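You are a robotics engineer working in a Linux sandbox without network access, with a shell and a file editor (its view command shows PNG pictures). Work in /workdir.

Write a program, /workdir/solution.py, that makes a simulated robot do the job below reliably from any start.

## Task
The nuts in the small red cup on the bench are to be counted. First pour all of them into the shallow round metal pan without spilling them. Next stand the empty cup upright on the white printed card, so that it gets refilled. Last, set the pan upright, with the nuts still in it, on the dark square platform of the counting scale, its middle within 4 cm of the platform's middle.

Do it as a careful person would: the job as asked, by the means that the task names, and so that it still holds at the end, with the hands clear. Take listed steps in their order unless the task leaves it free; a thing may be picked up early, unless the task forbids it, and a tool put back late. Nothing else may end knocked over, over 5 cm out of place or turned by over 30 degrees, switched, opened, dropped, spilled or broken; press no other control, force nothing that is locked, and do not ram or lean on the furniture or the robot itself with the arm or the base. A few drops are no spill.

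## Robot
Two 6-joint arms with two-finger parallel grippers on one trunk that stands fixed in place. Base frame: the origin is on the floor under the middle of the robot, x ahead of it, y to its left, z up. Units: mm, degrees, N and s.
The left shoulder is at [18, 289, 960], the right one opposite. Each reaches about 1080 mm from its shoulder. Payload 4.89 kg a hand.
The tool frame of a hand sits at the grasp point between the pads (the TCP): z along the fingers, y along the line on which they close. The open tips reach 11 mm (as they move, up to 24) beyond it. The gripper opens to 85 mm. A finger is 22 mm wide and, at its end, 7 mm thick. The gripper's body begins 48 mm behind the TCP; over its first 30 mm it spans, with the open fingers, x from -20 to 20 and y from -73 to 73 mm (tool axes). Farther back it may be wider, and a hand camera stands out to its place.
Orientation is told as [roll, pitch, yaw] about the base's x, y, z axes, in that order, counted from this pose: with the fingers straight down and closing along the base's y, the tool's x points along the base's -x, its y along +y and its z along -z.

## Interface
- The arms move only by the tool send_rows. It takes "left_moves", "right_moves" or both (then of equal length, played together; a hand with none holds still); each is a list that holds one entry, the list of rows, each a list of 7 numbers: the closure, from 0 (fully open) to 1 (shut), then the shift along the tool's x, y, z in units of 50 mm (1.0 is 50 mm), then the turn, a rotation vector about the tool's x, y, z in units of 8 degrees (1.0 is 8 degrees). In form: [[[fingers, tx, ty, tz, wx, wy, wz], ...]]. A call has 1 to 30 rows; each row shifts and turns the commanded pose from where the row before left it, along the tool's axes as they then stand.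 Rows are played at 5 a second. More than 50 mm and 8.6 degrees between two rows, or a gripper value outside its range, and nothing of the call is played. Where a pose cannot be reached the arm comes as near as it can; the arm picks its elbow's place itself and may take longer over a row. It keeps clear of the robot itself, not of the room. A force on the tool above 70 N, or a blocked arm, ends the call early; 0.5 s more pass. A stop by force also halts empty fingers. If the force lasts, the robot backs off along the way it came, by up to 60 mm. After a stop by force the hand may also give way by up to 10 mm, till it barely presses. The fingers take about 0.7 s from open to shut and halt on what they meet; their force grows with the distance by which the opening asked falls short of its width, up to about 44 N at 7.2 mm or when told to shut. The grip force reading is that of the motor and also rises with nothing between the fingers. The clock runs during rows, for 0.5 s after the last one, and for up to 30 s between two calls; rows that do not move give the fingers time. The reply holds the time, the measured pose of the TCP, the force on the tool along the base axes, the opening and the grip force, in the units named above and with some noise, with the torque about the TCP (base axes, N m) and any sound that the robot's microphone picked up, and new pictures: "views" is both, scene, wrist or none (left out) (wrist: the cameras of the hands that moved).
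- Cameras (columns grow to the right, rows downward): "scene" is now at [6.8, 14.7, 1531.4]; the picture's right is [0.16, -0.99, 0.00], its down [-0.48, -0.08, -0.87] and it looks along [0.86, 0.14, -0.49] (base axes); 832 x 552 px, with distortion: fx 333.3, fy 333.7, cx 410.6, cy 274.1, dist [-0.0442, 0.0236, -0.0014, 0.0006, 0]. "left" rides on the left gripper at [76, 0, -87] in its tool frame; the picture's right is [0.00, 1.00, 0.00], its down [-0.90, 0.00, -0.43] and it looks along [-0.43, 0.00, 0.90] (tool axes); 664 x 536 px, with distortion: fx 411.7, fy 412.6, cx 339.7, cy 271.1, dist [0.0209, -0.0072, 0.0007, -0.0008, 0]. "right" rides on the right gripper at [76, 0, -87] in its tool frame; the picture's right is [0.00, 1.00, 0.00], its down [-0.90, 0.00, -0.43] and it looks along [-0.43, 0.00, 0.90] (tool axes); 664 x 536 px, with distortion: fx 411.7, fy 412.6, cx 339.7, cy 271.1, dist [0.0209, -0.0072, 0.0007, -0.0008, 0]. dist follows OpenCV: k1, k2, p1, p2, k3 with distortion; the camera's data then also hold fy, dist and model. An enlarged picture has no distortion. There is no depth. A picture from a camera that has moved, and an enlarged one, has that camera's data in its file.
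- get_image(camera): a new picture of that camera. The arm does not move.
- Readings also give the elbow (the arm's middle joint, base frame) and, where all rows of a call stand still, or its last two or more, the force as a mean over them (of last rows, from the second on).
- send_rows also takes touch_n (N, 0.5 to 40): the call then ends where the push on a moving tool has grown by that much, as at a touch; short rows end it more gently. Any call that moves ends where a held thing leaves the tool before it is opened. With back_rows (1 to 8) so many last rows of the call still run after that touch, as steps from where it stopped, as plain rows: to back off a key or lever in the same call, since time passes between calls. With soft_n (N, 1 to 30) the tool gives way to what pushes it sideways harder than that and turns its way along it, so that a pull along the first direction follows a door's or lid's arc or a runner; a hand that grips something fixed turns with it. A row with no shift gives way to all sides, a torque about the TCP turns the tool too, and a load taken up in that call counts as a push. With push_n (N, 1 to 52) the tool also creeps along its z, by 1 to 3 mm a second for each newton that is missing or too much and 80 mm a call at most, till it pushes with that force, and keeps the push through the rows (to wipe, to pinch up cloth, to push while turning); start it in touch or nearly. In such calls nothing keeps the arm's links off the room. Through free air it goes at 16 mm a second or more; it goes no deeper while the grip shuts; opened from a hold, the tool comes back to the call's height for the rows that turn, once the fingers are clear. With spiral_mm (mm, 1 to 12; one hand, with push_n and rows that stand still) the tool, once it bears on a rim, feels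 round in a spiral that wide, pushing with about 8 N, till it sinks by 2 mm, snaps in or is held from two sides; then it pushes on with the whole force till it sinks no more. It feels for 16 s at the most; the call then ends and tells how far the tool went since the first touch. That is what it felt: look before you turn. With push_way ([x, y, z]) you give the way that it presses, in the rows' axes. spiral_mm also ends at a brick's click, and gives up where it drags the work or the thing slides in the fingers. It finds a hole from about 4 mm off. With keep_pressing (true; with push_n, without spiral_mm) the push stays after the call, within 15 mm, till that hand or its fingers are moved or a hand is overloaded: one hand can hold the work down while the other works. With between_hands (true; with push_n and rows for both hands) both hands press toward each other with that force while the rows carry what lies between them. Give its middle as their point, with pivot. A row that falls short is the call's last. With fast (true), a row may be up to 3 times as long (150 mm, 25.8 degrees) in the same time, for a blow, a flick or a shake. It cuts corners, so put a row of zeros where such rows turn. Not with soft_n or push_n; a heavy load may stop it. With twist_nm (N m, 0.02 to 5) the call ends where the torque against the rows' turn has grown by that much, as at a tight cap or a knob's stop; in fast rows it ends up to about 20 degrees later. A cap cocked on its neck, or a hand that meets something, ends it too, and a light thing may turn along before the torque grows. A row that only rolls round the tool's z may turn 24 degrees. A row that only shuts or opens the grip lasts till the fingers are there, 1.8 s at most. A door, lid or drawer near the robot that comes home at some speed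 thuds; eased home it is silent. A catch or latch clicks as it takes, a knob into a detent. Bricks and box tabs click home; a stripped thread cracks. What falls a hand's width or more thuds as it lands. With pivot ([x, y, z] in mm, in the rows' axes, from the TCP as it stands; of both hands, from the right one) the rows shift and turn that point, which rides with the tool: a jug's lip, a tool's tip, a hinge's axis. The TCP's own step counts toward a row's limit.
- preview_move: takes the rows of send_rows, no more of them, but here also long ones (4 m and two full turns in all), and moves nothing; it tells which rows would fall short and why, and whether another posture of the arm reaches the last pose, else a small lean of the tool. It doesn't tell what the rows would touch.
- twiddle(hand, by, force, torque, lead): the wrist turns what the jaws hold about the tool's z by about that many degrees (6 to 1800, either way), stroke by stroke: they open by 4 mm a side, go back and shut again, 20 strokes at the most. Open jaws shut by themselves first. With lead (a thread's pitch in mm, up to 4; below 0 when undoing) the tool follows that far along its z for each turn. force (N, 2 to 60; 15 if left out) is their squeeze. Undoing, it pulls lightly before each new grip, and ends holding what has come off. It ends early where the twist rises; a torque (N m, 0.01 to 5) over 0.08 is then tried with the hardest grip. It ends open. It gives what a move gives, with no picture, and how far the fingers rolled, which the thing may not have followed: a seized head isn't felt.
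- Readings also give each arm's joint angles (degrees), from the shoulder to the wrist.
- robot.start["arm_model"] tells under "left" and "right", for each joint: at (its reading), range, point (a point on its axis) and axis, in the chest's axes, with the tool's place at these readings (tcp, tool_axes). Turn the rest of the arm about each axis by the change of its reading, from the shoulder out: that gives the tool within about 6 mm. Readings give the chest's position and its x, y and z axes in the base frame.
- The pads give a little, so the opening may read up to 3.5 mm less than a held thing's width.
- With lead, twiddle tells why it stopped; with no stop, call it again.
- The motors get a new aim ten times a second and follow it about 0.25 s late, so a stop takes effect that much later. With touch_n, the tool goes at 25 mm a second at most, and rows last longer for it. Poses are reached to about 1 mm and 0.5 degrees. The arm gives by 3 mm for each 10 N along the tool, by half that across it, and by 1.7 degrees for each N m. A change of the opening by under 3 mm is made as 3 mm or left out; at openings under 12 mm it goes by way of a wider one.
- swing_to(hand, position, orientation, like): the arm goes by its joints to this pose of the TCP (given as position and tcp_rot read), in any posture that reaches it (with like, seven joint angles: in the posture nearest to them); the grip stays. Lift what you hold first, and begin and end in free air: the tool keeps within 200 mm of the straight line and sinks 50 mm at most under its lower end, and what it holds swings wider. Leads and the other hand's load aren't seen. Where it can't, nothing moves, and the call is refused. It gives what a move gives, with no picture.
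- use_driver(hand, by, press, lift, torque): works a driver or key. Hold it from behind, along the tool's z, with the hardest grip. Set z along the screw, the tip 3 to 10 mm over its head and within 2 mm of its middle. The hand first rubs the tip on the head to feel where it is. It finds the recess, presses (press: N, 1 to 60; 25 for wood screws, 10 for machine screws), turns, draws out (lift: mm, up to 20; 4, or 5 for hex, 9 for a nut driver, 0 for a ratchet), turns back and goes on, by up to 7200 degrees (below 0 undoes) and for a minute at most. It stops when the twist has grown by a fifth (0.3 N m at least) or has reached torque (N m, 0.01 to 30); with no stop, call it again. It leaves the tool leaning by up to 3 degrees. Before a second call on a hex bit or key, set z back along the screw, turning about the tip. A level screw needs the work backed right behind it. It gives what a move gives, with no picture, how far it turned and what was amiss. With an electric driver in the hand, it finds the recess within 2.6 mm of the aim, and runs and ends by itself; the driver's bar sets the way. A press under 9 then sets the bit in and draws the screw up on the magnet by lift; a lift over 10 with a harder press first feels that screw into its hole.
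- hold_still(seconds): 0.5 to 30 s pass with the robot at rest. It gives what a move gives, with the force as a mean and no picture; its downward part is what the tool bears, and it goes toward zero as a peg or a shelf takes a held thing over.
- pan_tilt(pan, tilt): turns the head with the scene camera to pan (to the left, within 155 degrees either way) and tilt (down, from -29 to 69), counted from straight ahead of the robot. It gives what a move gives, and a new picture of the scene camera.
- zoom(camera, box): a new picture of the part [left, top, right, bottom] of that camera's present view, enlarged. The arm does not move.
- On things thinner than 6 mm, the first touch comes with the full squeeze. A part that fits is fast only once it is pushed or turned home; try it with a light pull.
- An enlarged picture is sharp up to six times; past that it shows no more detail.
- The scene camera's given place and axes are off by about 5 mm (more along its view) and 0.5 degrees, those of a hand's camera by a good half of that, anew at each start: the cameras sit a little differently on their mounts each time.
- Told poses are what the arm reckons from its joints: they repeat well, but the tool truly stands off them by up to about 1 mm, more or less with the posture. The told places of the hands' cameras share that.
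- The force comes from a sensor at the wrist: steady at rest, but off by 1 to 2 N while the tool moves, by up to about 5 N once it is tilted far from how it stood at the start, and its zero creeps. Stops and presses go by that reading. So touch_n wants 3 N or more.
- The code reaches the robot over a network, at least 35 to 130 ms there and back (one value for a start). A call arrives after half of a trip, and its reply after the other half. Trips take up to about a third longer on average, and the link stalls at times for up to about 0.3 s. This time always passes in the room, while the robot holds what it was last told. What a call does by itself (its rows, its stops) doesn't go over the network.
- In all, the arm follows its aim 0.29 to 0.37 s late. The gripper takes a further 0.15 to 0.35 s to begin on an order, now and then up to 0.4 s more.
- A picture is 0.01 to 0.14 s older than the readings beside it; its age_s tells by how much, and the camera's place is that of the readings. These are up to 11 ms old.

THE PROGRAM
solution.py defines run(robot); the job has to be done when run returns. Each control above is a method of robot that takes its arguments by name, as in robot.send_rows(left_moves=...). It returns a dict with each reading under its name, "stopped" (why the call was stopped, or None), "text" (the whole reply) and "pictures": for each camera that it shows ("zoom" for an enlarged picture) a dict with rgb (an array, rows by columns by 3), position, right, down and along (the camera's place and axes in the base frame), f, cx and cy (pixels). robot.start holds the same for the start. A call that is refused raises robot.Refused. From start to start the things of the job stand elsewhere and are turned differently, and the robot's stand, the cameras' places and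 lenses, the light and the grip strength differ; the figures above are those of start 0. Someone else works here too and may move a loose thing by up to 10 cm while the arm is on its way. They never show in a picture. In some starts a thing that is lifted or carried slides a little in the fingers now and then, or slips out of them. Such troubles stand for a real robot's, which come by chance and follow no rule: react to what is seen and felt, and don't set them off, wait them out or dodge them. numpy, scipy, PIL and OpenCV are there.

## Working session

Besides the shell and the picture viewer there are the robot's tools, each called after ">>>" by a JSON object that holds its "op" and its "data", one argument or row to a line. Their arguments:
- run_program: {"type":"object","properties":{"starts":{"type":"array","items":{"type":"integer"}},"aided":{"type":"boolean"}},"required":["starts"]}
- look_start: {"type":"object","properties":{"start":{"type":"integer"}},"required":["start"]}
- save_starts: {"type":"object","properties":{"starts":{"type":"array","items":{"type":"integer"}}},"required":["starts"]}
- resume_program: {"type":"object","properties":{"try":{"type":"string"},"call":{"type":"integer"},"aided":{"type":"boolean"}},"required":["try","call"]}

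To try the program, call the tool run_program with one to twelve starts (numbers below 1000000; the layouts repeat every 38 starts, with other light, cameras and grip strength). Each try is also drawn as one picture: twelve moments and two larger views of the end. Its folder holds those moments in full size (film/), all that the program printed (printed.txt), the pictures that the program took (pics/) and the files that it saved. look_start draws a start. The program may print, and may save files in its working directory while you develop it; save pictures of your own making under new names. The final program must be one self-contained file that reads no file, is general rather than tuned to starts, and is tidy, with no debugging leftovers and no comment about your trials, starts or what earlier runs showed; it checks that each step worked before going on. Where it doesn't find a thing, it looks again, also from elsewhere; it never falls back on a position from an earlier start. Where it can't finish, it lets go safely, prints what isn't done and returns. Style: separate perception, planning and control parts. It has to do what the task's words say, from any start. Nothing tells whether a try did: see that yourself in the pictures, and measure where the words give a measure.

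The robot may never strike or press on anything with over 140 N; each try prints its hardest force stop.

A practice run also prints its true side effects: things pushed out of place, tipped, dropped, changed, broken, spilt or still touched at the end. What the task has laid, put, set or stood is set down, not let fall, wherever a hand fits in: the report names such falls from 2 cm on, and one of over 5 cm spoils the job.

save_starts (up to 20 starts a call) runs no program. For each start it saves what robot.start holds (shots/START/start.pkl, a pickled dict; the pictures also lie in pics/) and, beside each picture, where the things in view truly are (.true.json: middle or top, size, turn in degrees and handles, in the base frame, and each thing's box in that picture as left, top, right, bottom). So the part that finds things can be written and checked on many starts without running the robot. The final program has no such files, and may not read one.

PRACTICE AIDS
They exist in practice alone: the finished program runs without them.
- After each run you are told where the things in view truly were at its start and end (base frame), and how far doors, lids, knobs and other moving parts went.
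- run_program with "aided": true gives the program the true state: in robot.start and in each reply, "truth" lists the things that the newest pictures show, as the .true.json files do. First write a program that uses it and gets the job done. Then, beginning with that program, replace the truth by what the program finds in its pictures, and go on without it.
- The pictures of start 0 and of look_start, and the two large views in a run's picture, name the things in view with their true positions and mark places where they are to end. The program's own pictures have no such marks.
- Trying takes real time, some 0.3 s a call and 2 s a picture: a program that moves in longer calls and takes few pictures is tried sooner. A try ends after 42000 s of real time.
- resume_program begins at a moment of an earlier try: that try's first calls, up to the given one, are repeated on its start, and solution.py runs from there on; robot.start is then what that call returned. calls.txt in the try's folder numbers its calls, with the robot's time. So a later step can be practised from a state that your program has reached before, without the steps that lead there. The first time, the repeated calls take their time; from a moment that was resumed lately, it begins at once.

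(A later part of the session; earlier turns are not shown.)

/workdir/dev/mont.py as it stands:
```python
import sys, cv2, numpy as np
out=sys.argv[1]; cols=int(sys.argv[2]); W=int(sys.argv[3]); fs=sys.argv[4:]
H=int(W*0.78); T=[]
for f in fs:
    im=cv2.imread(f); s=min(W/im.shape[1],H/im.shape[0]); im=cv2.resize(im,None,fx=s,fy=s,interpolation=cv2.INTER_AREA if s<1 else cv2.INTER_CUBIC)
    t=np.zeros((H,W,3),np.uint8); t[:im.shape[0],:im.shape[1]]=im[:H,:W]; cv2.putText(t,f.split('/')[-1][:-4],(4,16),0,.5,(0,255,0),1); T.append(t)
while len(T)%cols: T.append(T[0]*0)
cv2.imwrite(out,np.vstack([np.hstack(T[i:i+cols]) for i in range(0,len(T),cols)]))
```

>>> {"op": "run_program", "data": {
  "starts": [220,221,222,223,224,225,226,227,228,229,230,231],
  "aided": false
}}

```text
start 220: the program ran to its end; ended at 147 s after 91 calls; force stops 0; side effects: none; picture: runs/023_start220/film.png
truly, at the start (base frame, mm): nut cup middle [640.0, -16.0, 898.0], turned -115.0 degrees; soil pan middle [728.0, 237.0, 885.0], turned -2.0 degrees; test card middle [752.0, -303.0, 861.0], turned -171.0 degrees; counting scale pan top top [870.0, 20.0, 932.0], turned -90.0 degrees
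truly, at the end (base frame, mm): nut cup middle [752.0, -302.0, 900.0], turned -119.0 degrees; soil pan middle [872.0, 21.0, 957.0], turned -4.0 degrees; test card middle [752.0, -303.0, 861.0], turned -171.0 degrees; counting scale pan top top [870.0, 20.0, 931.0], turned -90.0 degrees
truly, parts that move: counting scale tare key slides from 0 (shut) to 3 (open) mm: -0 at the start, -0 to -0 on the way, -0 at the end; counting scale switch turns from 0 (shut) to 24 (open) degrees: -0 at the start, -0 to -0 on the way, -0 at the end; counting scale pan slides from -1 (shut) to 7 (open) mm: 0 at the start, 0 to 0.5 on the way, 0.5 at the end; label printer print key slides from 0 (shut) to 3 (open) mm: -0 at the start, -0 to -0 on the way, -0 at the end; label printer lid turns from 0 (shut) to 100 (open) degrees: -0 at the start, -0 to -0 on the way, -0 at the end; reflow oven start key slides from 0 (shut) to 3 (open) mm: -0 at the start, -0 to -0 on the way, -0 at the end
Done: the nuts are in the pan, the cup is on the card, the pan is on the scale.

start 221: the program ran to its end; ended at 146 s after 91 calls; force stops 0; side effects: none; picture: runs/023_start221/film.png
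truly, at the start (base frame, mm): nut cup middle [740.0, -78.0, 898.0], turned -26.0 degrees; soil pan middle [732.0, 131.0, 885.0], turned 5.0 degrees; test card middle [809.0, -298.0, 861.0], turned -34.0 degrees; counting scale pan top top [920.0, -80.0, 932.0], turned -90.0 degrees; counting scale switch middle [793.0, -175.0, 896.0], turned to -0.0 degrees (shut 0.0, open 24.0); counting scale tare key middle [794.0, -130.0, 900.0], slid to -0.0 (shut 0.0, open 3.0)
truly, at the end (base frame, mm): nut cup middle [805.0, -298.0, 900.0], turned -34.0 degrees; soil pan middle [919.0, -76.0, 957.0], turned 1.0 degrees; test card middle [809.0, -298.0, 861.0], turned -34.0 degrees; counting scale pan top top [920.0, -80.0, 931.0], turned -90.0 degrees; counting scale switch middle [793.0, -175.0, 896.0], turned to -0.0 degrees (shut 0.0, open 24.0)
truly, parts that move: counting scale switch turns from 0 (shut) to 24 (open) degrees: -0 at the start, -0 to -0 on the way, -0 at the end; counting scale tare key slides from 0 (shut) to 3 (open) mm: -0 at the start, -0 to -0 on the way, -0 at the end; counting scale pan slides from -1 (shut) to 7 (open) mm: 0 at the start, 0 to 0.5 on the way, 0.5 at the end; label printer print key slides from 0 (shut) to 3 (open) mm: -0 at the start, -0 to -0 on the way, -0 at the end; label printer lid turns from 0 (shut) to 100 (open) degrees: -0 at the start, -0 to -0 on the way, -0 at the end; reflow oven start key slides from 0 (shut) to 3 (open) mm: -0 at the start, -0 to -0 on the way, -0 at the end
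Done: the nuts are in the pan, the cup is on the card, the pan is on the scale.

start 222: the program ran to its end; ended at 159 s after 93 calls; force stops 0; side effects: none; picture: runs/023_start222/film.png
truly, at the start (base frame, mm): nut cup middle [684.0, -55.0, 898.0], turned -63.0 degrees; soil pan middle [721.0, 198.0, 885.0], turned -166.0 degrees; test card middle [690.0, -347.0, 861.0], turned 109.0 degrees; counting scale pan top top [870.0, -30.0, 932.0], turned -90.0 degrees
truly, at the end (base frame, mm): nut cup middle [696.0, -346.0, 900.0], turned -89.0 degrees; soil pan middle [873.0, -30.0, 957.0], turned -164.0 degrees; test card middle [690.0, -347.0, 861.0], turned 109.0 degrees; counting scale pan top top [870.0, -30.0, 931.0], turned -90.0 degrees; counting scale switch middle [743.0, -125.0, 896.0], turned to -0.0 degrees (shut 0.0, open 24.0)
truly, parts that move: counting scale switch turns from 0 (shut) to 24 (open) degrees: -0 at the start, -0 to -0 on the way, -0 at the end; counting scale tare key slides from 0 (shut) to 3 (open) mm: -0 at the start, -0 to -0 on the way, -0 at the end; counting scale pan slides from -1 (shut) to 7 (open) mm: 0 at the start, 0 to 0.5 on the way, 0.5 at the end; label printer print key slides from 0 (shut) to 3 (open) mm: -0 at the start, -0 to -0 on the way, -0 at the end; label printer lid turns from 0 (shut) to 100 (open) degrees: -0 at the start, -0 to -0 on the way, -0 at the end; reflow oven start key slides from 0 (shut) to 3 (open) mm: -0 at the start, -0 to -0 on the way, -0 at the end
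Done: the nuts are in the pan, the cup is on the card, the pan is on the scale.

start 223: the program ran to its end; ended at 178 s after 110 calls; force stops 0; side effects: none; picture: runs/023_start223/film.png
truly, at the start (base frame, mm): nut cup middle [682.0, 11.0, 898.0], turned 133.0 degrees; soil pan middle [669.0, 349.0, 885.0], turned 81.0 degrees; test card middle [719.0, -233.0, 861.0], turned 167.0 degrees; counting scale pan top top [870.0, 20.0, 932.0], turned -90.0 degrees; label printer print key middle [839.0, 387.0, 910.0], slid to -0.0 (shut 0.0, open 3.0); pasted circuit board middle [690.0, 590.0, 868.0], turned -85.0 degrees; label printer lid middle [946.0, 430.0, 965.0], turned to -0.0 degrees (shut 0.0, open 100.0)
truly, at the end (base frame, mm): nut cup middle [719.0, -231.0, 900.0], turned 128.0 degrees; soil pan middle [864.0, 29.0, 957.0], turned 80.0 degrees; test card middle [719.0, -233.0, 861.0], turned 167.0 degrees; counting scale pan top top [870.0, 20.0, 931.0], turned -90.0 degrees
truly, parts that move: label printer print key slides from 0 (shut) to 3 (open) mm: -0 at the start, -0 to -0 on the way, -0 at the end; label printer lid turns from 0 (shut) to 100 (open) degrees: -0 at the start, -0 to -0 on the way, -0 at the end; counting scale tare key slides from 0 (shut) to 3 (open) mm: -0 at the start, -0 to -0 on the way, -0 at the end; counting scale switch turns from 0 (shut) to 24 (open) degrees: -0 at the start, -0 to -0 on the way, -0 at the end; counting scale pan slides from -1 (shut) to 7 (open) mm: 0 at the start, 0 to 0.5 on the way, 0.5 at the end; reflow oven start key slides from 0 (shut) to 3 (open) mm: -0 at the start, -0 to -0 on the way, -0 at the end; reflow oven profile dial turns from 0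 (shut) to 90 (open) degrees: 0 at the start, 0 to 0 on the way, 0 at the end
Done: the nuts are in the pan, the cup is on the card, the pan is on the scale.

start 224: the program ran to its end; ended at 156 s after 90 calls; force stops 0; side effects: none; picture: runs/023_start224/film.png
truly, at the start (base frame, mm): nut cup middle [678.0, -48.0, 898.0], turned -153.0 degrees; soil pan middle [710.0, 250.0, 885.0], turned 0.0 degrees; test card middle [653.0, -272.0, 861.0], turned 38.0 degrees; counting scale pan top top [870.0, 20.0, 932.0], turned -90.0 degrees
truly, at the end (base frame, mm): nut cup middle [654.0, -273.0, 900.0], turned -178.0 degrees; soil pan middle [865.0, 25.0, 957.0], turned 1.0 degrees; test card middle [653.0, -272.0, 861.0], turned 38.0 degrees; counting scale pan top top [870.0, 20.0, 931.0], turned -90.0 degrees
truly, parts that move: counting scale tare key slides from 0 (shut) to 3 (open) mm: -0 at the start, -0 to -0 on the way, -0 at the end; counting scale switch turns from 0 (shut) to 24 (open) degrees: -0 at the start, -0 to -0 on the way, -0 at the end; counting scale pan slides from -1 (shut) to 7 (open) mm: 0 at the start, 0 to 0.5 on the way, 0.5 at the end; label printer print key slides from 0 (shut) to 3 (open) mm: -0 at the start, -0 to -0 on the way, -0 at the end; label printer lid turns from 0 (shut) to 100 (open) degrees: -0 at the start, -0 to -0 on the way, -0 at the end; reflow oven start key slides from 0 (shut) to 3 (open) mm: -0 at the start, -0 to -0 on the way, -0 at the end
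Done: the nuts are in the pan, the cup is on the card, the pan is on the scale.

start 225: the program ran to its end; ended at 162 s after 97 calls; force stops 0; side effects: none; picture: runs/023_start225/film.png
truly, at the start (base frame, mm): nut cup middle [585.0, -35.0, 898.0], turned -39.0 degrees; soil pan middle [621.0, 226.0, 885.0], turned -71.0 degrees; test card middle [698.0, -395.0, 861.0], turned 135.0 degrees; counting scale pan top top [820.0, -30.0, 932.0], turned -90.0 degrees; counting scale switch middle [693.0, -125.0, 896.0], turned to -0.0 degrees (shut 0.0, open 24.0); counting scale tare key middle [694.0, -80.0, 900.0], slid to -0.0 (shut 0.0, open 3.0)
truly, at the end (base frame, mm): nut cup middle [701.0, -398.0, 900.0], turned -71.0 degrees; soil pan middle [823.0, -24.0, 957.0], turned -67.0 degrees; test card middle [698.0, -395.0, 861.0], turned 135.0 degrees; counting scale pan top top [820.0, -30.0, 931.0], turned -90.0 degrees; counting scale switch middle [693.0, -125.0, 896.0], turned to -0.0 degrees (shut 0.0, open 24.0)
truly, parts that move: counting scale switch turns from 0 (shut) to 24 (open) degrees: -0 at the start, -0 to -0 on the way, -0 at the end; counting scale tare key slides from 0 (shut) to 3 (open) mm: -0 at the start, -0 to -0 on the way, -0 at the end; counting scale pan slides from -1 (shut) to 7 (open) mm: 0 at the start, 0 to 0.5 on the way, 0.5 at the end; label printer print key slides from 0 (shut) to 3 (open) mm: -0 at the start, -0 to -0 on the way, -0 at the end; reflow oven start key slides from 0 (shut) to 3 (open) mm: -0 at the start, -0 to -0 on the way, -0 at the end; label printer lid turns from 0 (shut) to 100 (open) degrees: -0 at the start, -0 to -0 on the way, -0 at the end
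Done: the nuts are in the pan, the cup is on the card, the pan is on the scale.

start 226: the program ran to its end; ended at 189 s after 110 calls; force stops 0; side effects: none; picture: runs/023_start226/film.png
truly, at the start (base frame, mm): nut cup middle [644.0, -48.0, 898.0], turned -113.0 degrees; soil pan middle [879.0, 250.0, 885.0], turned 9.0 degrees; test card middle [782.0, -263.0, 861.0], turned -133.0 degrees; counting scale pan top top [870.0, 20.0, 932.0], turned -90.0 degrees
truly, at the end (base frame, mm): nut cup middle [783.0, -257.0, 900.0], turned -114.0 degrees; soil pan middle [867.0, 23.0, 957.0], turned 8.0 degrees; test card middle [782.0, -263.0, 861.0], turned -133.0 degrees; counting scale pan top top [870.0, 20.0, 931.0], turned -90.0 degrees
truly, parts that move: counting scale tare key slides from 0 (shut) to 3 (open) mm: -0 at the start, -0 to -0 on the way, -0 at the end; counting scale switch turns from 0 (shut) to 24 (open) degrees: -0 at the start, -0 to -0 on the way, -0 at the end; counting scale pan slides from -1 (shut) to 7 (open) mm: 0 at the start, 0 to 0.5 on the way, 0.5 at the end; label printer lid turns from 0 (shut) to 100 (open) degrees: -0 at the start, -0 to -0 on the way, -0 at the end; label printer print key slides from 0 (shut) to 3 (open) mm: -0 at the start, -0 to -0 on the way, -0 at the end; reflow oven start key slides from 0 (shut) to 3 (open) mm: -0 at the start, -0 to -0 on the way, -0 at the end; reflow oven profile dial turns from 0 (shut) to 90 (open) degrees: 0 at the start, 0 to 0 on the way, 0 at the end
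Done: the nuts are in the pan, the cup is on the card, the pan is on the scale.

start 227: the program ran to its end; ended at 259 s after 139 calls; force stops 0; side effects: none; picture: runs/023_start227/film.png
truly, at the start (base frame, mm): nut cup middle [651.0, -231.0, 898.0], turned -3.0 degrees; soil pan middle [735.0, 215.0, 885.0], turned -86.0 degrees; test card middle [766.0, -360.0, 861.0], turned 89.0 degrees; counting scale pan top top [870.0, -30.0, 932.0], turned -90.0 degrees
truly, at the end (base frame, mm): nut cup middle [764.0, -364.0, 900.0], turned 3.0 degrees; soil pan middle [867.0, -26.0, 957.0], turned -87.0 degrees; test card middle [766.0, -360.0, 861.0], turned 89.0 degrees; counting scale pan top top [870.0, -30.0, 931.0], turned -90.0 degrees; counting scale switch middle [743.0, -125.0, 896.0], turned to -0.0 degrees (shut 0.0, open 24.0)
truly, parts that move: counting scale switch turns from 0 (shut) to 24 (open) degrees: -0 at the start, -0 to -0 on the way, -0 at the end; counting scale tare key slides from 0 (shut) to 3 (open) mm: -0 at the start, -0 to -0 on the way, -0 at the end; counting scale pan slides from -1 (shut) to 7 (open) mm: 0 at the start, 0 to 0.5 on the way, 0.5 at the end; label printer print key slides from 0 (shut) to 3 (open) mm: -0 at the start, -0 to -0 on the way, -0 at the end; label printer lid turns from 0 (shut) to 100 (open) degrees: -0 at the start, -0 to -0 on the way, -0 at the end; reflow oven start key slides from 0 (shut) to 3 (open) mm: -0 at the start, -0 to -0 on the way, -0 at the end
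Trying to stand the cup on the card: the right hand was stopped in row 12 (right hand): the held thing left the tool; the commanded pose is now the measured one.
Freeing the right hand: the cup has slipped out of the fingers.
Done: the nuts are in the pan, the cup is on the card, the pan is on the scale.

start 228: the program ran to its end; ended at 206 s after 131 calls; force stops 0; side effects: none; picture: runs/023_start228/film.png
truly, at the start (base frame, mm): nut cup middle [661.0, -30.0, 898.0], turned 127.0 degrees; soil pan middle [829.0, 220.0, 885.0], turned 96.0 degrees; test card middle [764.0, -324.0, 861.0], turned -156.0 degrees; counting scale pan top top [870.0, -30.0, 932.0], turned -90.0 degrees; counting scale switch middle [743.0, -125.0, 896.0], turned to -0.0 degrees (shut 0.0, open 24.0); counting scale tare key middle [744.0, -80.0, 900.0], slid to -0.0 (shut 0.0, open 3.0)
truly, at the end (base frame, mm): nut cup middle [761.0, -321.0, 900.0], turned 113.0 degrees; soil pan middle [870.0, -29.0, 957.0], turned 99.0 degrees; test card middle [764.0, -324.0, 861.0], turned -156.0 degrees; counting scale pan top top [870.0, -30.0, 931.0], turned -90.0 degrees; counting scale switch middle [743.0, -125.0, 896.0], turned to -0.0 degrees (shut 0.0, open 24.0)
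truly, parts that move: counting scale switch turns from 0 (shut) to 24 (open) degrees: -0 at the start, -0 to -0 on the way, -0 at the end; counting scale tare key slides from 0 (shut) to 3 (open) mm: -0 at the start, -0 to -0 on the way, -0 at the end; counting scale pan slides from -1 (shut) to 7 (open) mm: 0 at the start, 0 to 0.5 on the way, 0.5 at the end; label printer print key slides from 0 (shut) to 3 (open) mm: -0 at the start, -0 to -0 on the way, -0 at the end; label printer lid turns from 0 (shut) to 100 (open) degrees: -0 at the start, -0 to -0 on the way, -0 at the end; reflow oven start key slides from 0 (shut) to 3 (open) mm: -0 at the start, -0 to -0 on the way, -0 at the end
Trying to pour the nuts into the pan: the pan has slid in the fingers.
Done: the nuts are in the pan, the cup is on the card, the pan is on the scale.

start 229: the program ran to its end; ended at 152 s after 93 calls; force stops 0; side effects: none; picture: runs/023_start229/film.png
truly, at the start (base frame, mm): nut cup middle [659.0, -169.0, 898.0], turned -5.0 degrees; soil pan middle [710.0, 200.0, 885.0], turned 0.0 degrees; test card middle [657.0, -344.0, 861.0], turned -142.0 degrees; counting scale pan top top [870.0, -30.0, 932.0], turned -90.0 degrees; counting scale switch middle [743.0, -125.0, 896.0], turned to -0.0 degrees (shut 0.0, open 24.0); counting scale tare key middle [744.0, -80.0, 900.0], slid to -0.0 (shut 0.0, open 3.0)
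truly, at the end (base frame, mm): nut cup middle [660.0, -343.0, 900.0], turned -15.0 degrees; soil pan middle [869.0, -28.0, 957.0], turned -2.0 degrees; test card middle [657.0, -344.0, 861.0], turned -142.0 degrees; counting scale pan top top [870.0, -30.0, 931.0], turned -90.0 degrees; counting scale switch middle [743.0, -125.0, 896.0], turned to -0.0 degrees (shut 0.0, open 24.0)
truly, parts that move: counting scale switch turns from 0 (shut) to 24 (open) degrees: -0 at the start, -0 to -0 on the way, -0 at the end; counting scale tare key slides from 0 (shut) to 3 (open) mm: -0 at the start, -0 to -0 on the way, -0 at the end; counting scale pan slides from -1 (shut) to 7 (open) mm: 0 at the start, 0 to 0.5 on the way, 0.5 at the end; label printer print key slides from 0 (shut) to 3 (open) mm: -0 at the start, -0 to -0 on the way, -0 at the end; label printer lid turns from 0 (shut) to 100 (open) degrees: -0 at the start, -0 to -0 on the way, -0 at the end; reflow oven start key slides from 0 (shut) to 3 (open) mm: -0 at the start, -0 to -0 on the way, -0 at the end
Done: the nuts are in the pan, the cup is on the card, the pan is on the scale.

start 230: the program ran to its end; ended at 164 s after 96 calls; force stops 0; side effects: test card was pushed out of place; picture: runs/023_start230/film.png
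truly, at the start (base frame, mm): nut cup middle [583.0, -5.0, 898.0], turned -104.0 degrees; soil pan middle [613.0, 194.0, 885.0], turned -105.0 degrees; test card middle [754.0, -286.0, 861.0], turned -17.0 degrees; counting scale pan top top [820.0, -30.0, 932.0], turned -90.0 degrees; counting scale switch middle [693.0, -125.0, 896.0], turned to -0.0 degrees (shut 0.0, open 24.0); counting scale tare key middle [694.0, -80.0, 900.0], slid to -0.0 (shut 0.0, open 3.0)
truly, at the end (base frame, mm): nut cup middle [701.0, -311.0, 900.0], turned -113.0 degrees; soil pan middle [816.0, -29.0, 957.0], turned -104.0 degrees; test card middle [698.0, -314.0, 861.0], turned -11.0 degrees; counting scale pan top top [820.0, -30.0, 931.0], turned -90.0 degrees; counting scale switch middle [693.0, -125.0, 896.0], turned to -0.0 degrees (shut 0.0, open 24.0)
truly, parts that move: counting scale switch turns from 0 (shut) to 24 (open) degrees: -0 at the start, -0 to -0 on the way, -0 at the end; counting scale tare key slides from 0 (shut) to 3 (open) mm: -0 at the start, -0 to -0 on the way, -0 at the end; counting scale pan slides from -1 (shut) to 7 (open) mm: 0 at the start, 0 to 0.5 on the way, 0.5 at the end; label printer print key slides from 0 (shut) to 3 (open) mm: -0 at the start, -0 to -0 on the way, -0 at the end; label printer lid turns from 0 (shut) to 100 (open) degrees: -0 at the start, -0 to -0 on the way, -0 at the end
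Done: the nuts are in the pan, the cup is on the card, the pan is on the scale.

start 231: the program ran to its end; ended at 158 s after 92 calls; force stops 0; side effects: none; picture: runs/023_start231/film.png
truly, at the start (base frame, mm): nut cup middle [644.0, -7.0, 898.0], turned -44.0 degrees; soil pan middle [675.0, 245.0, 885.0], turned -5.0 degrees; test card middle [656.0, -314.0, 861.0], turned 167.0 degrees; counting scale pan top top [870.0, 20.0, 932.0], turned -90.0 degrees; counting scale switch middle [743.0, -75.0, 896.0], turned to -0.0 degrees (shut 0.0, open 24.0); counting scale tare key middle [744.0, -30.0, 900.0], slid to -0.0 (shut 0.0, open 3.0)
truly, at the end (base frame, mm): nut cup middle [659.0, -311.0, 900.0], turned -73.0 degrees; soil pan middle [865.0, 20.0, 957.0], turned -3.0 degrees; test card middle [656.0, -314.0, 861.0], turned 167.0 degrees; counting scale pan top top [870.0, 20.0, 931.0], turned -90.0 degrees
truly, parts that move: counting scale switch turns from 0 (shut) to 24 (open) degrees: -0 at the start, -0 to -0 on the way, -0 at the end; counting scale tare key slides from 0 (shut) to 3 (open) mm: -0 at the start, -0 to -0 on the way, -0 at the end; counting scale pan slides from -1 (shut) to 7 (open) mm: 0 at the start, 0 to 0.5 on the way, 0.5 at the end; label printer print key slides from 0 (shut) to 3 (open) mm: -0 at the start, -0 to -0 on the way, -0 at the end; label printer lid turns from 0 (shut) to 100 (open) degrees: -0 at the start, -0 to -0 on the way, -0 at the end; reflow oven start key slides from 0 (shut) to 3 (open) mm: -0 at the start, -0 to -0 on the way, -0 at the end
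Done: the nuts are in the pan, the cup is on the card, the pan is on the scale.
```

View /workdir/runs/023_start230/film.png

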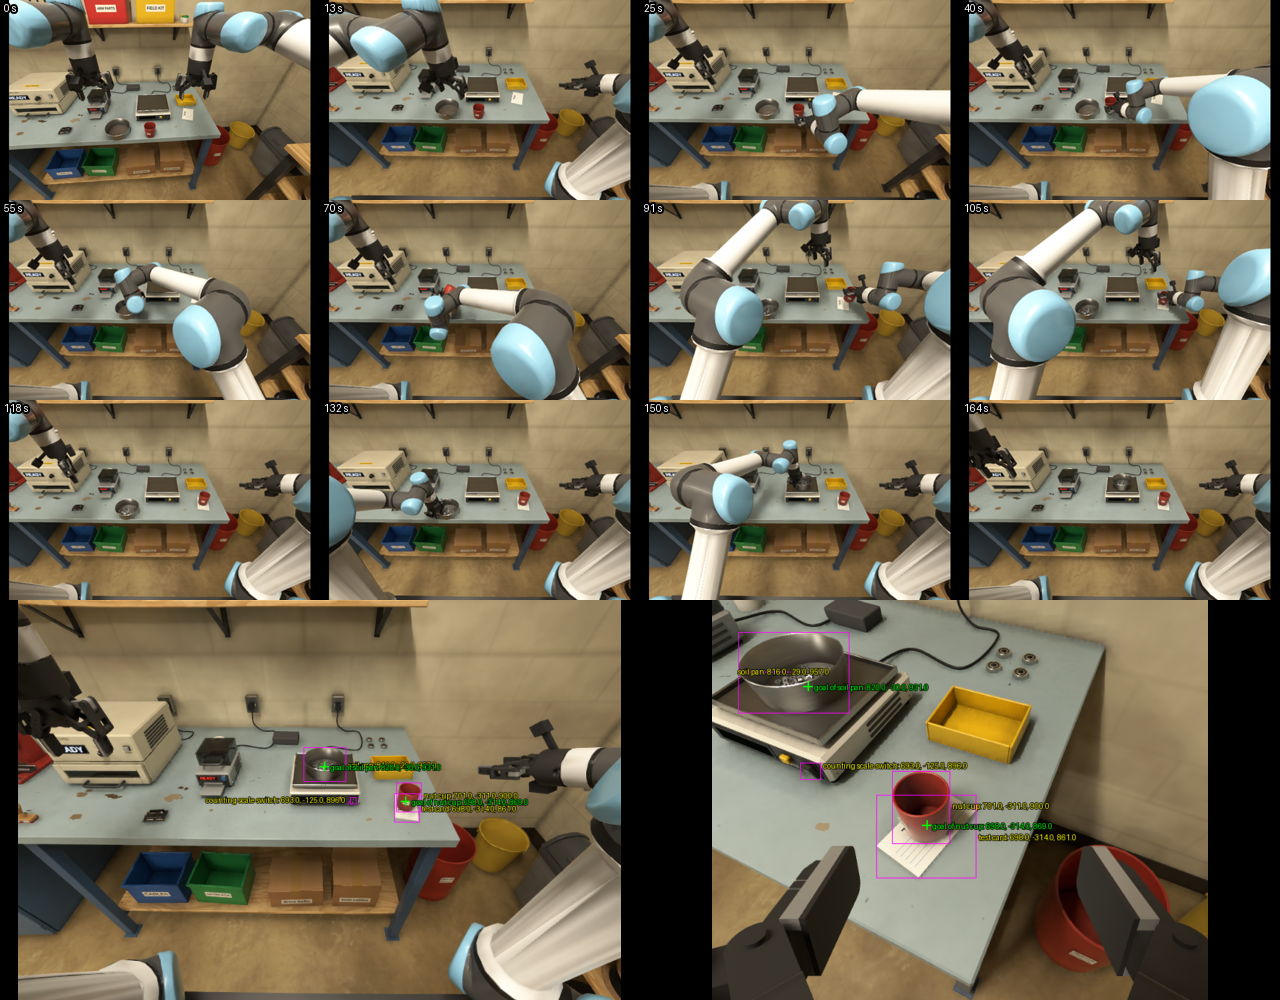

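```bash
cd /workdir && ls runs/023_start230 runs/023_start230/film; ls runs/023_start230/pics | tr '\n' ' '; echo; cut -c1-170 runs/023_start230/calls.txt
```

```text
runs/023_start230:
calls.txt
film
film.png
pics
printed.txt
solution.py

runs/023_start230/film:
00_0s.png
01_13s.png
02_25s.png
03_40s.png
04_55s.png
05_70s.png
06_91s.png
07_105s.png
08_118s.png
09_132s.png
10_150s.png
11_164s.png
000_left.json 000_left.png 000_right.json 000_right.png 000_scene.json 000_scene.png 003_scene.json 003_scene.png 004_zoom.json 004_zoom.png 008_left.json 008_left.png 010_left.json 010_left.png 013_left.json 013_left.png 014_right.json 014_right.png 015_left.json 015_left.png 019_right.json 019_right.png 021_right.json 021_right.png 024_right.json 024_right.png 026_right.json 026_right.png 028_right.json 028_right.png 029_left.json 029_left.png 032_right.json 032_right.png 034_left.json 034_left.png 035_right.json 035_right.png 038_right.json 038_right.png 039_left.json 039_left.png 041_right.json 041_right.png 042_left.json 042_left.png 045_right.json 045_right.png 046_left.json 046_left.png 049_right.json 049_right.png 053_right.json 053_right.png 056_right.json 056_right.png 059_right.json 059_right.png 062_right.json 062_right.png 063_left.json 063_left.png 067_left.json 067_left.png 070_left.json 070_left.png 075_left.json 075_left.png 076_right.json 076_right.png 080_right.json 080_right.png 084_right.json 084_right.png 088_left.json 088_left.png 090_left.json 090_left.png 094_left.json 094_left.png 099_left.json 099_left.png 101_left.json 101_left.png 104_left.json 104_left.png 108_left.json 108_left.png 114_left.json 114_left.png 115_left.json 115_left.png 116_right.json 116_right.png 
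1 2.1 s send_rows
2 4.3 s send_rows
3 5.5 s pan_tilt
4 5.6 s zoom
5 9.0 s swing_to
6 13.3 s send_rows
7 13.4 s get_image
8 15.6 s send_rows
9 15.7 s get_image
10 18.8 s send_rows
11 18.9 s get_image
12 19.2 s get_image
13 20.7 s get_image
14 21.8 s send_rows
15 25.3 s send_rows
16 25.4 s get_image
17 29.7 s send_rows
18 30.0 s get_image
19 32.6 s send_rows
20 32.7 s get_image
21 35.0 s send_rows
22 35.2 s get_image
23 36.9 s send_rows
24 37.0 s get_image
25 37.3 s get_image
26 39.6 s send_rows
27 39.6 s get_image
28 42.9 s send_rows
29 43.0 s get_image
30 43.1 s get_image
31 47.2 s send_rows
32 47.4 s get_image
33 47.6 s get_image
34 50.9 s send_rows
35 51.0 s get_image
36 51.2 s get_image
37 54.9 s send_rows
38 55.0 s get_image
39 55.3 s get_image
40 57.5 s send_rows
41 58.6 s hold_still
42 58.7 s get_image
43 61.0 s send_rows
44 62.1 s hold_still
45 62.2 s get_image
46 64.5 s send_rows
47 65.7 s hold_still
48 65.8 s get_image
49 69.6 s send_rows
50 69.7 s get_image
51 76.4 s send_rows
52 76.5 s get_image
53 76.9 s get_image
54 84.4 s send_rows
55 87.8 s send_rows
56 87.9 s get_image
57 91.4 s send_rows
58 91.5 s get_image
59 95.8 s send_rows
60 98.7 s send_rows
61 102.7 s send_rows
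62 102.8 s get_image
63 103.3 s get_image
64 104.9 s send_rows
65 106.4 s send_rows
66 106.5 s get_image
67 108.1 s send_rows
68 111.6 s send_rows
69 111.7 s get_image
70 114.4 s send_rows
71 117.8 s send_rows
72 117.8 s get_image
73 121.3 s send_rows
74 121.4 s get_image
75 124.2 s send_rows
76 127.2 s send_rows
77 127.3 s get_image
78 128.9 s send_rows
79 131.9 s send_rows
80 133.5 s send_rows
81 133.6 s get_image
82 135.8 s send_rows
83 135.9 s get_image
84 142.2 s send_rows
85 142.3 s get_image
86 144.0 s send_rows
87 150.4 s send_rows
88 150.4 s get_image
89 152.7 s send_rows
90 155.0 s send_rows
91 158.0 s send_rows
92 159.6 s send_rows
93 159.7 s get_image
94 160.0 s get_image
95 160.1 s get_image
96 164.0 s send_rows
```

```bash
cd /workdir && R=runs/023_start230 && python dev/mont.py /tmp/m.png 3 640 $R/film/02_25s.png $R/film/03_40s.png $R/film/06_91s.png $R/pics/063_left.png $R/pics/067_left.png $R/pics/070_left.png $R/pics/014_right.png $R/pics/029_left.png $R/pics/075_left.png
```

```text
(no output)
```

View /tmp/m.png

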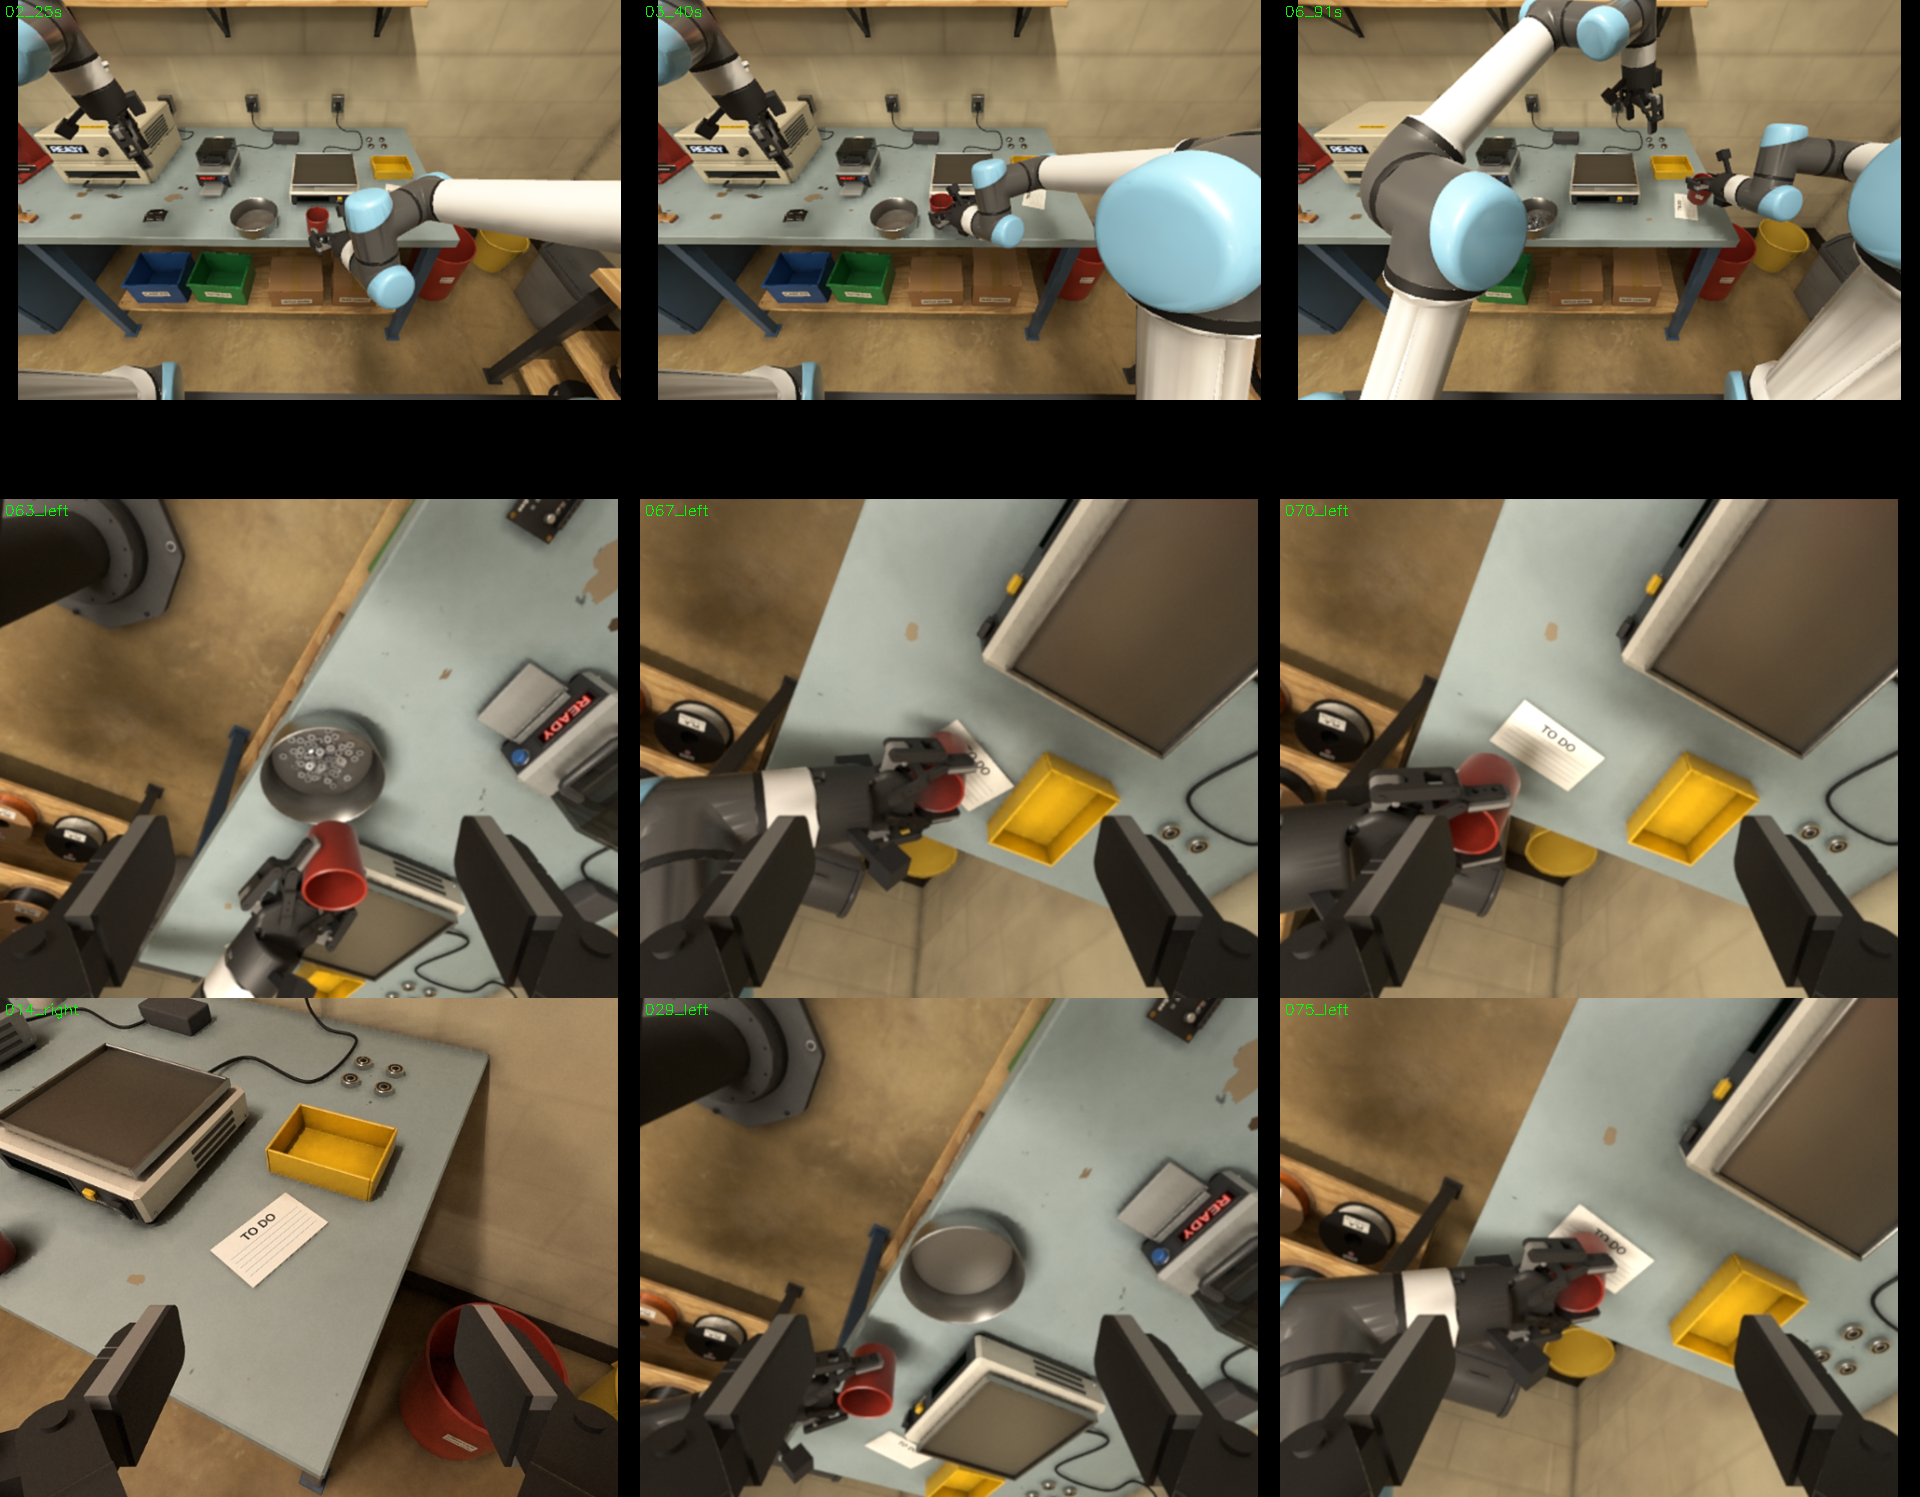

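```bash
cd /workdir && R=runs/023_start230 && cat $R/pics/076_right.json; echo; cat $R/pics/062_right.json; echo; python dev/mont.py /tmp/m.png 3 640 $R/pics/028_right.png $R/pics/062_right.png $R/pics/076_right.png $R/pics/080_right.png $R/pics/084_right.png $R/film/07_105s.png; cat dev/off.py | head -60
```

```text
{"position": [649.3, -327.6, 1043.3], "right": [0.261, -0.9654, -0.0021], "down": [-0.7509, -0.2016, -0.6289], "along": [0.6067, 0.1657, -0.7775], "f": 411.7, "cx": 339.7, "cy": 271.1, "fy": 412.6, "dist": [0.0209, -0.0072, 0.0007, -0.0008, 0], "model": "radial", "age_s": 0.039}
{"position": [645.2, 96.0, 1087.2], "right": [0.977, -0.2131, 0.0004], "down": [-0.1673, -0.768, -0.6181], "along": [0.132, 0.6039, -0.786], "f": 411.7, "cx": 339.7, "cy": 271.1, "fy": 412.6, "dist": [0.0209, -0.0072, 0.0007, -0.0008, 0], "model": "radial", "age_s": 0.034}
import pickle, cv2, numpy as np, glob, sys, os
class _L(list):
    pass
LOG=_L()
for f in ('p_base','p_see','p_plan','p_ctrl','p_task'):
    exec(open(f'/workdir/dev/{f}.py').read())
N={'cup':'nut cup','pan':'soil pan','card':'test card','platform':'counting scale pan top'}
def load(run,n):
    d=pickle.load(open(f'/workdir/runs/{run}/v{n:03d}.pkl','rb'))
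    p=dict(d['pic']); p['rgb']=cv2.imread(f'/workdir/runs/{run}/v{n:03d}.jpg')[...,::-1]
    return View(p),d
def true(d,name):
    t=d['truth'].get(N[name]); return None if t is None else np.array(t.get('centre',t.get('top')),float)
def draw(view,pts,img=None,col=(0,255,0)):
    if img is None: img=np.ascontiguousarray(view.rgb[...,::-1]).astype(np.uint8)
    for p in view.project(pts): cv2.circle(img,(int(round(p[0])),int(round(p[1]))),1,col,-1)
    return img
```

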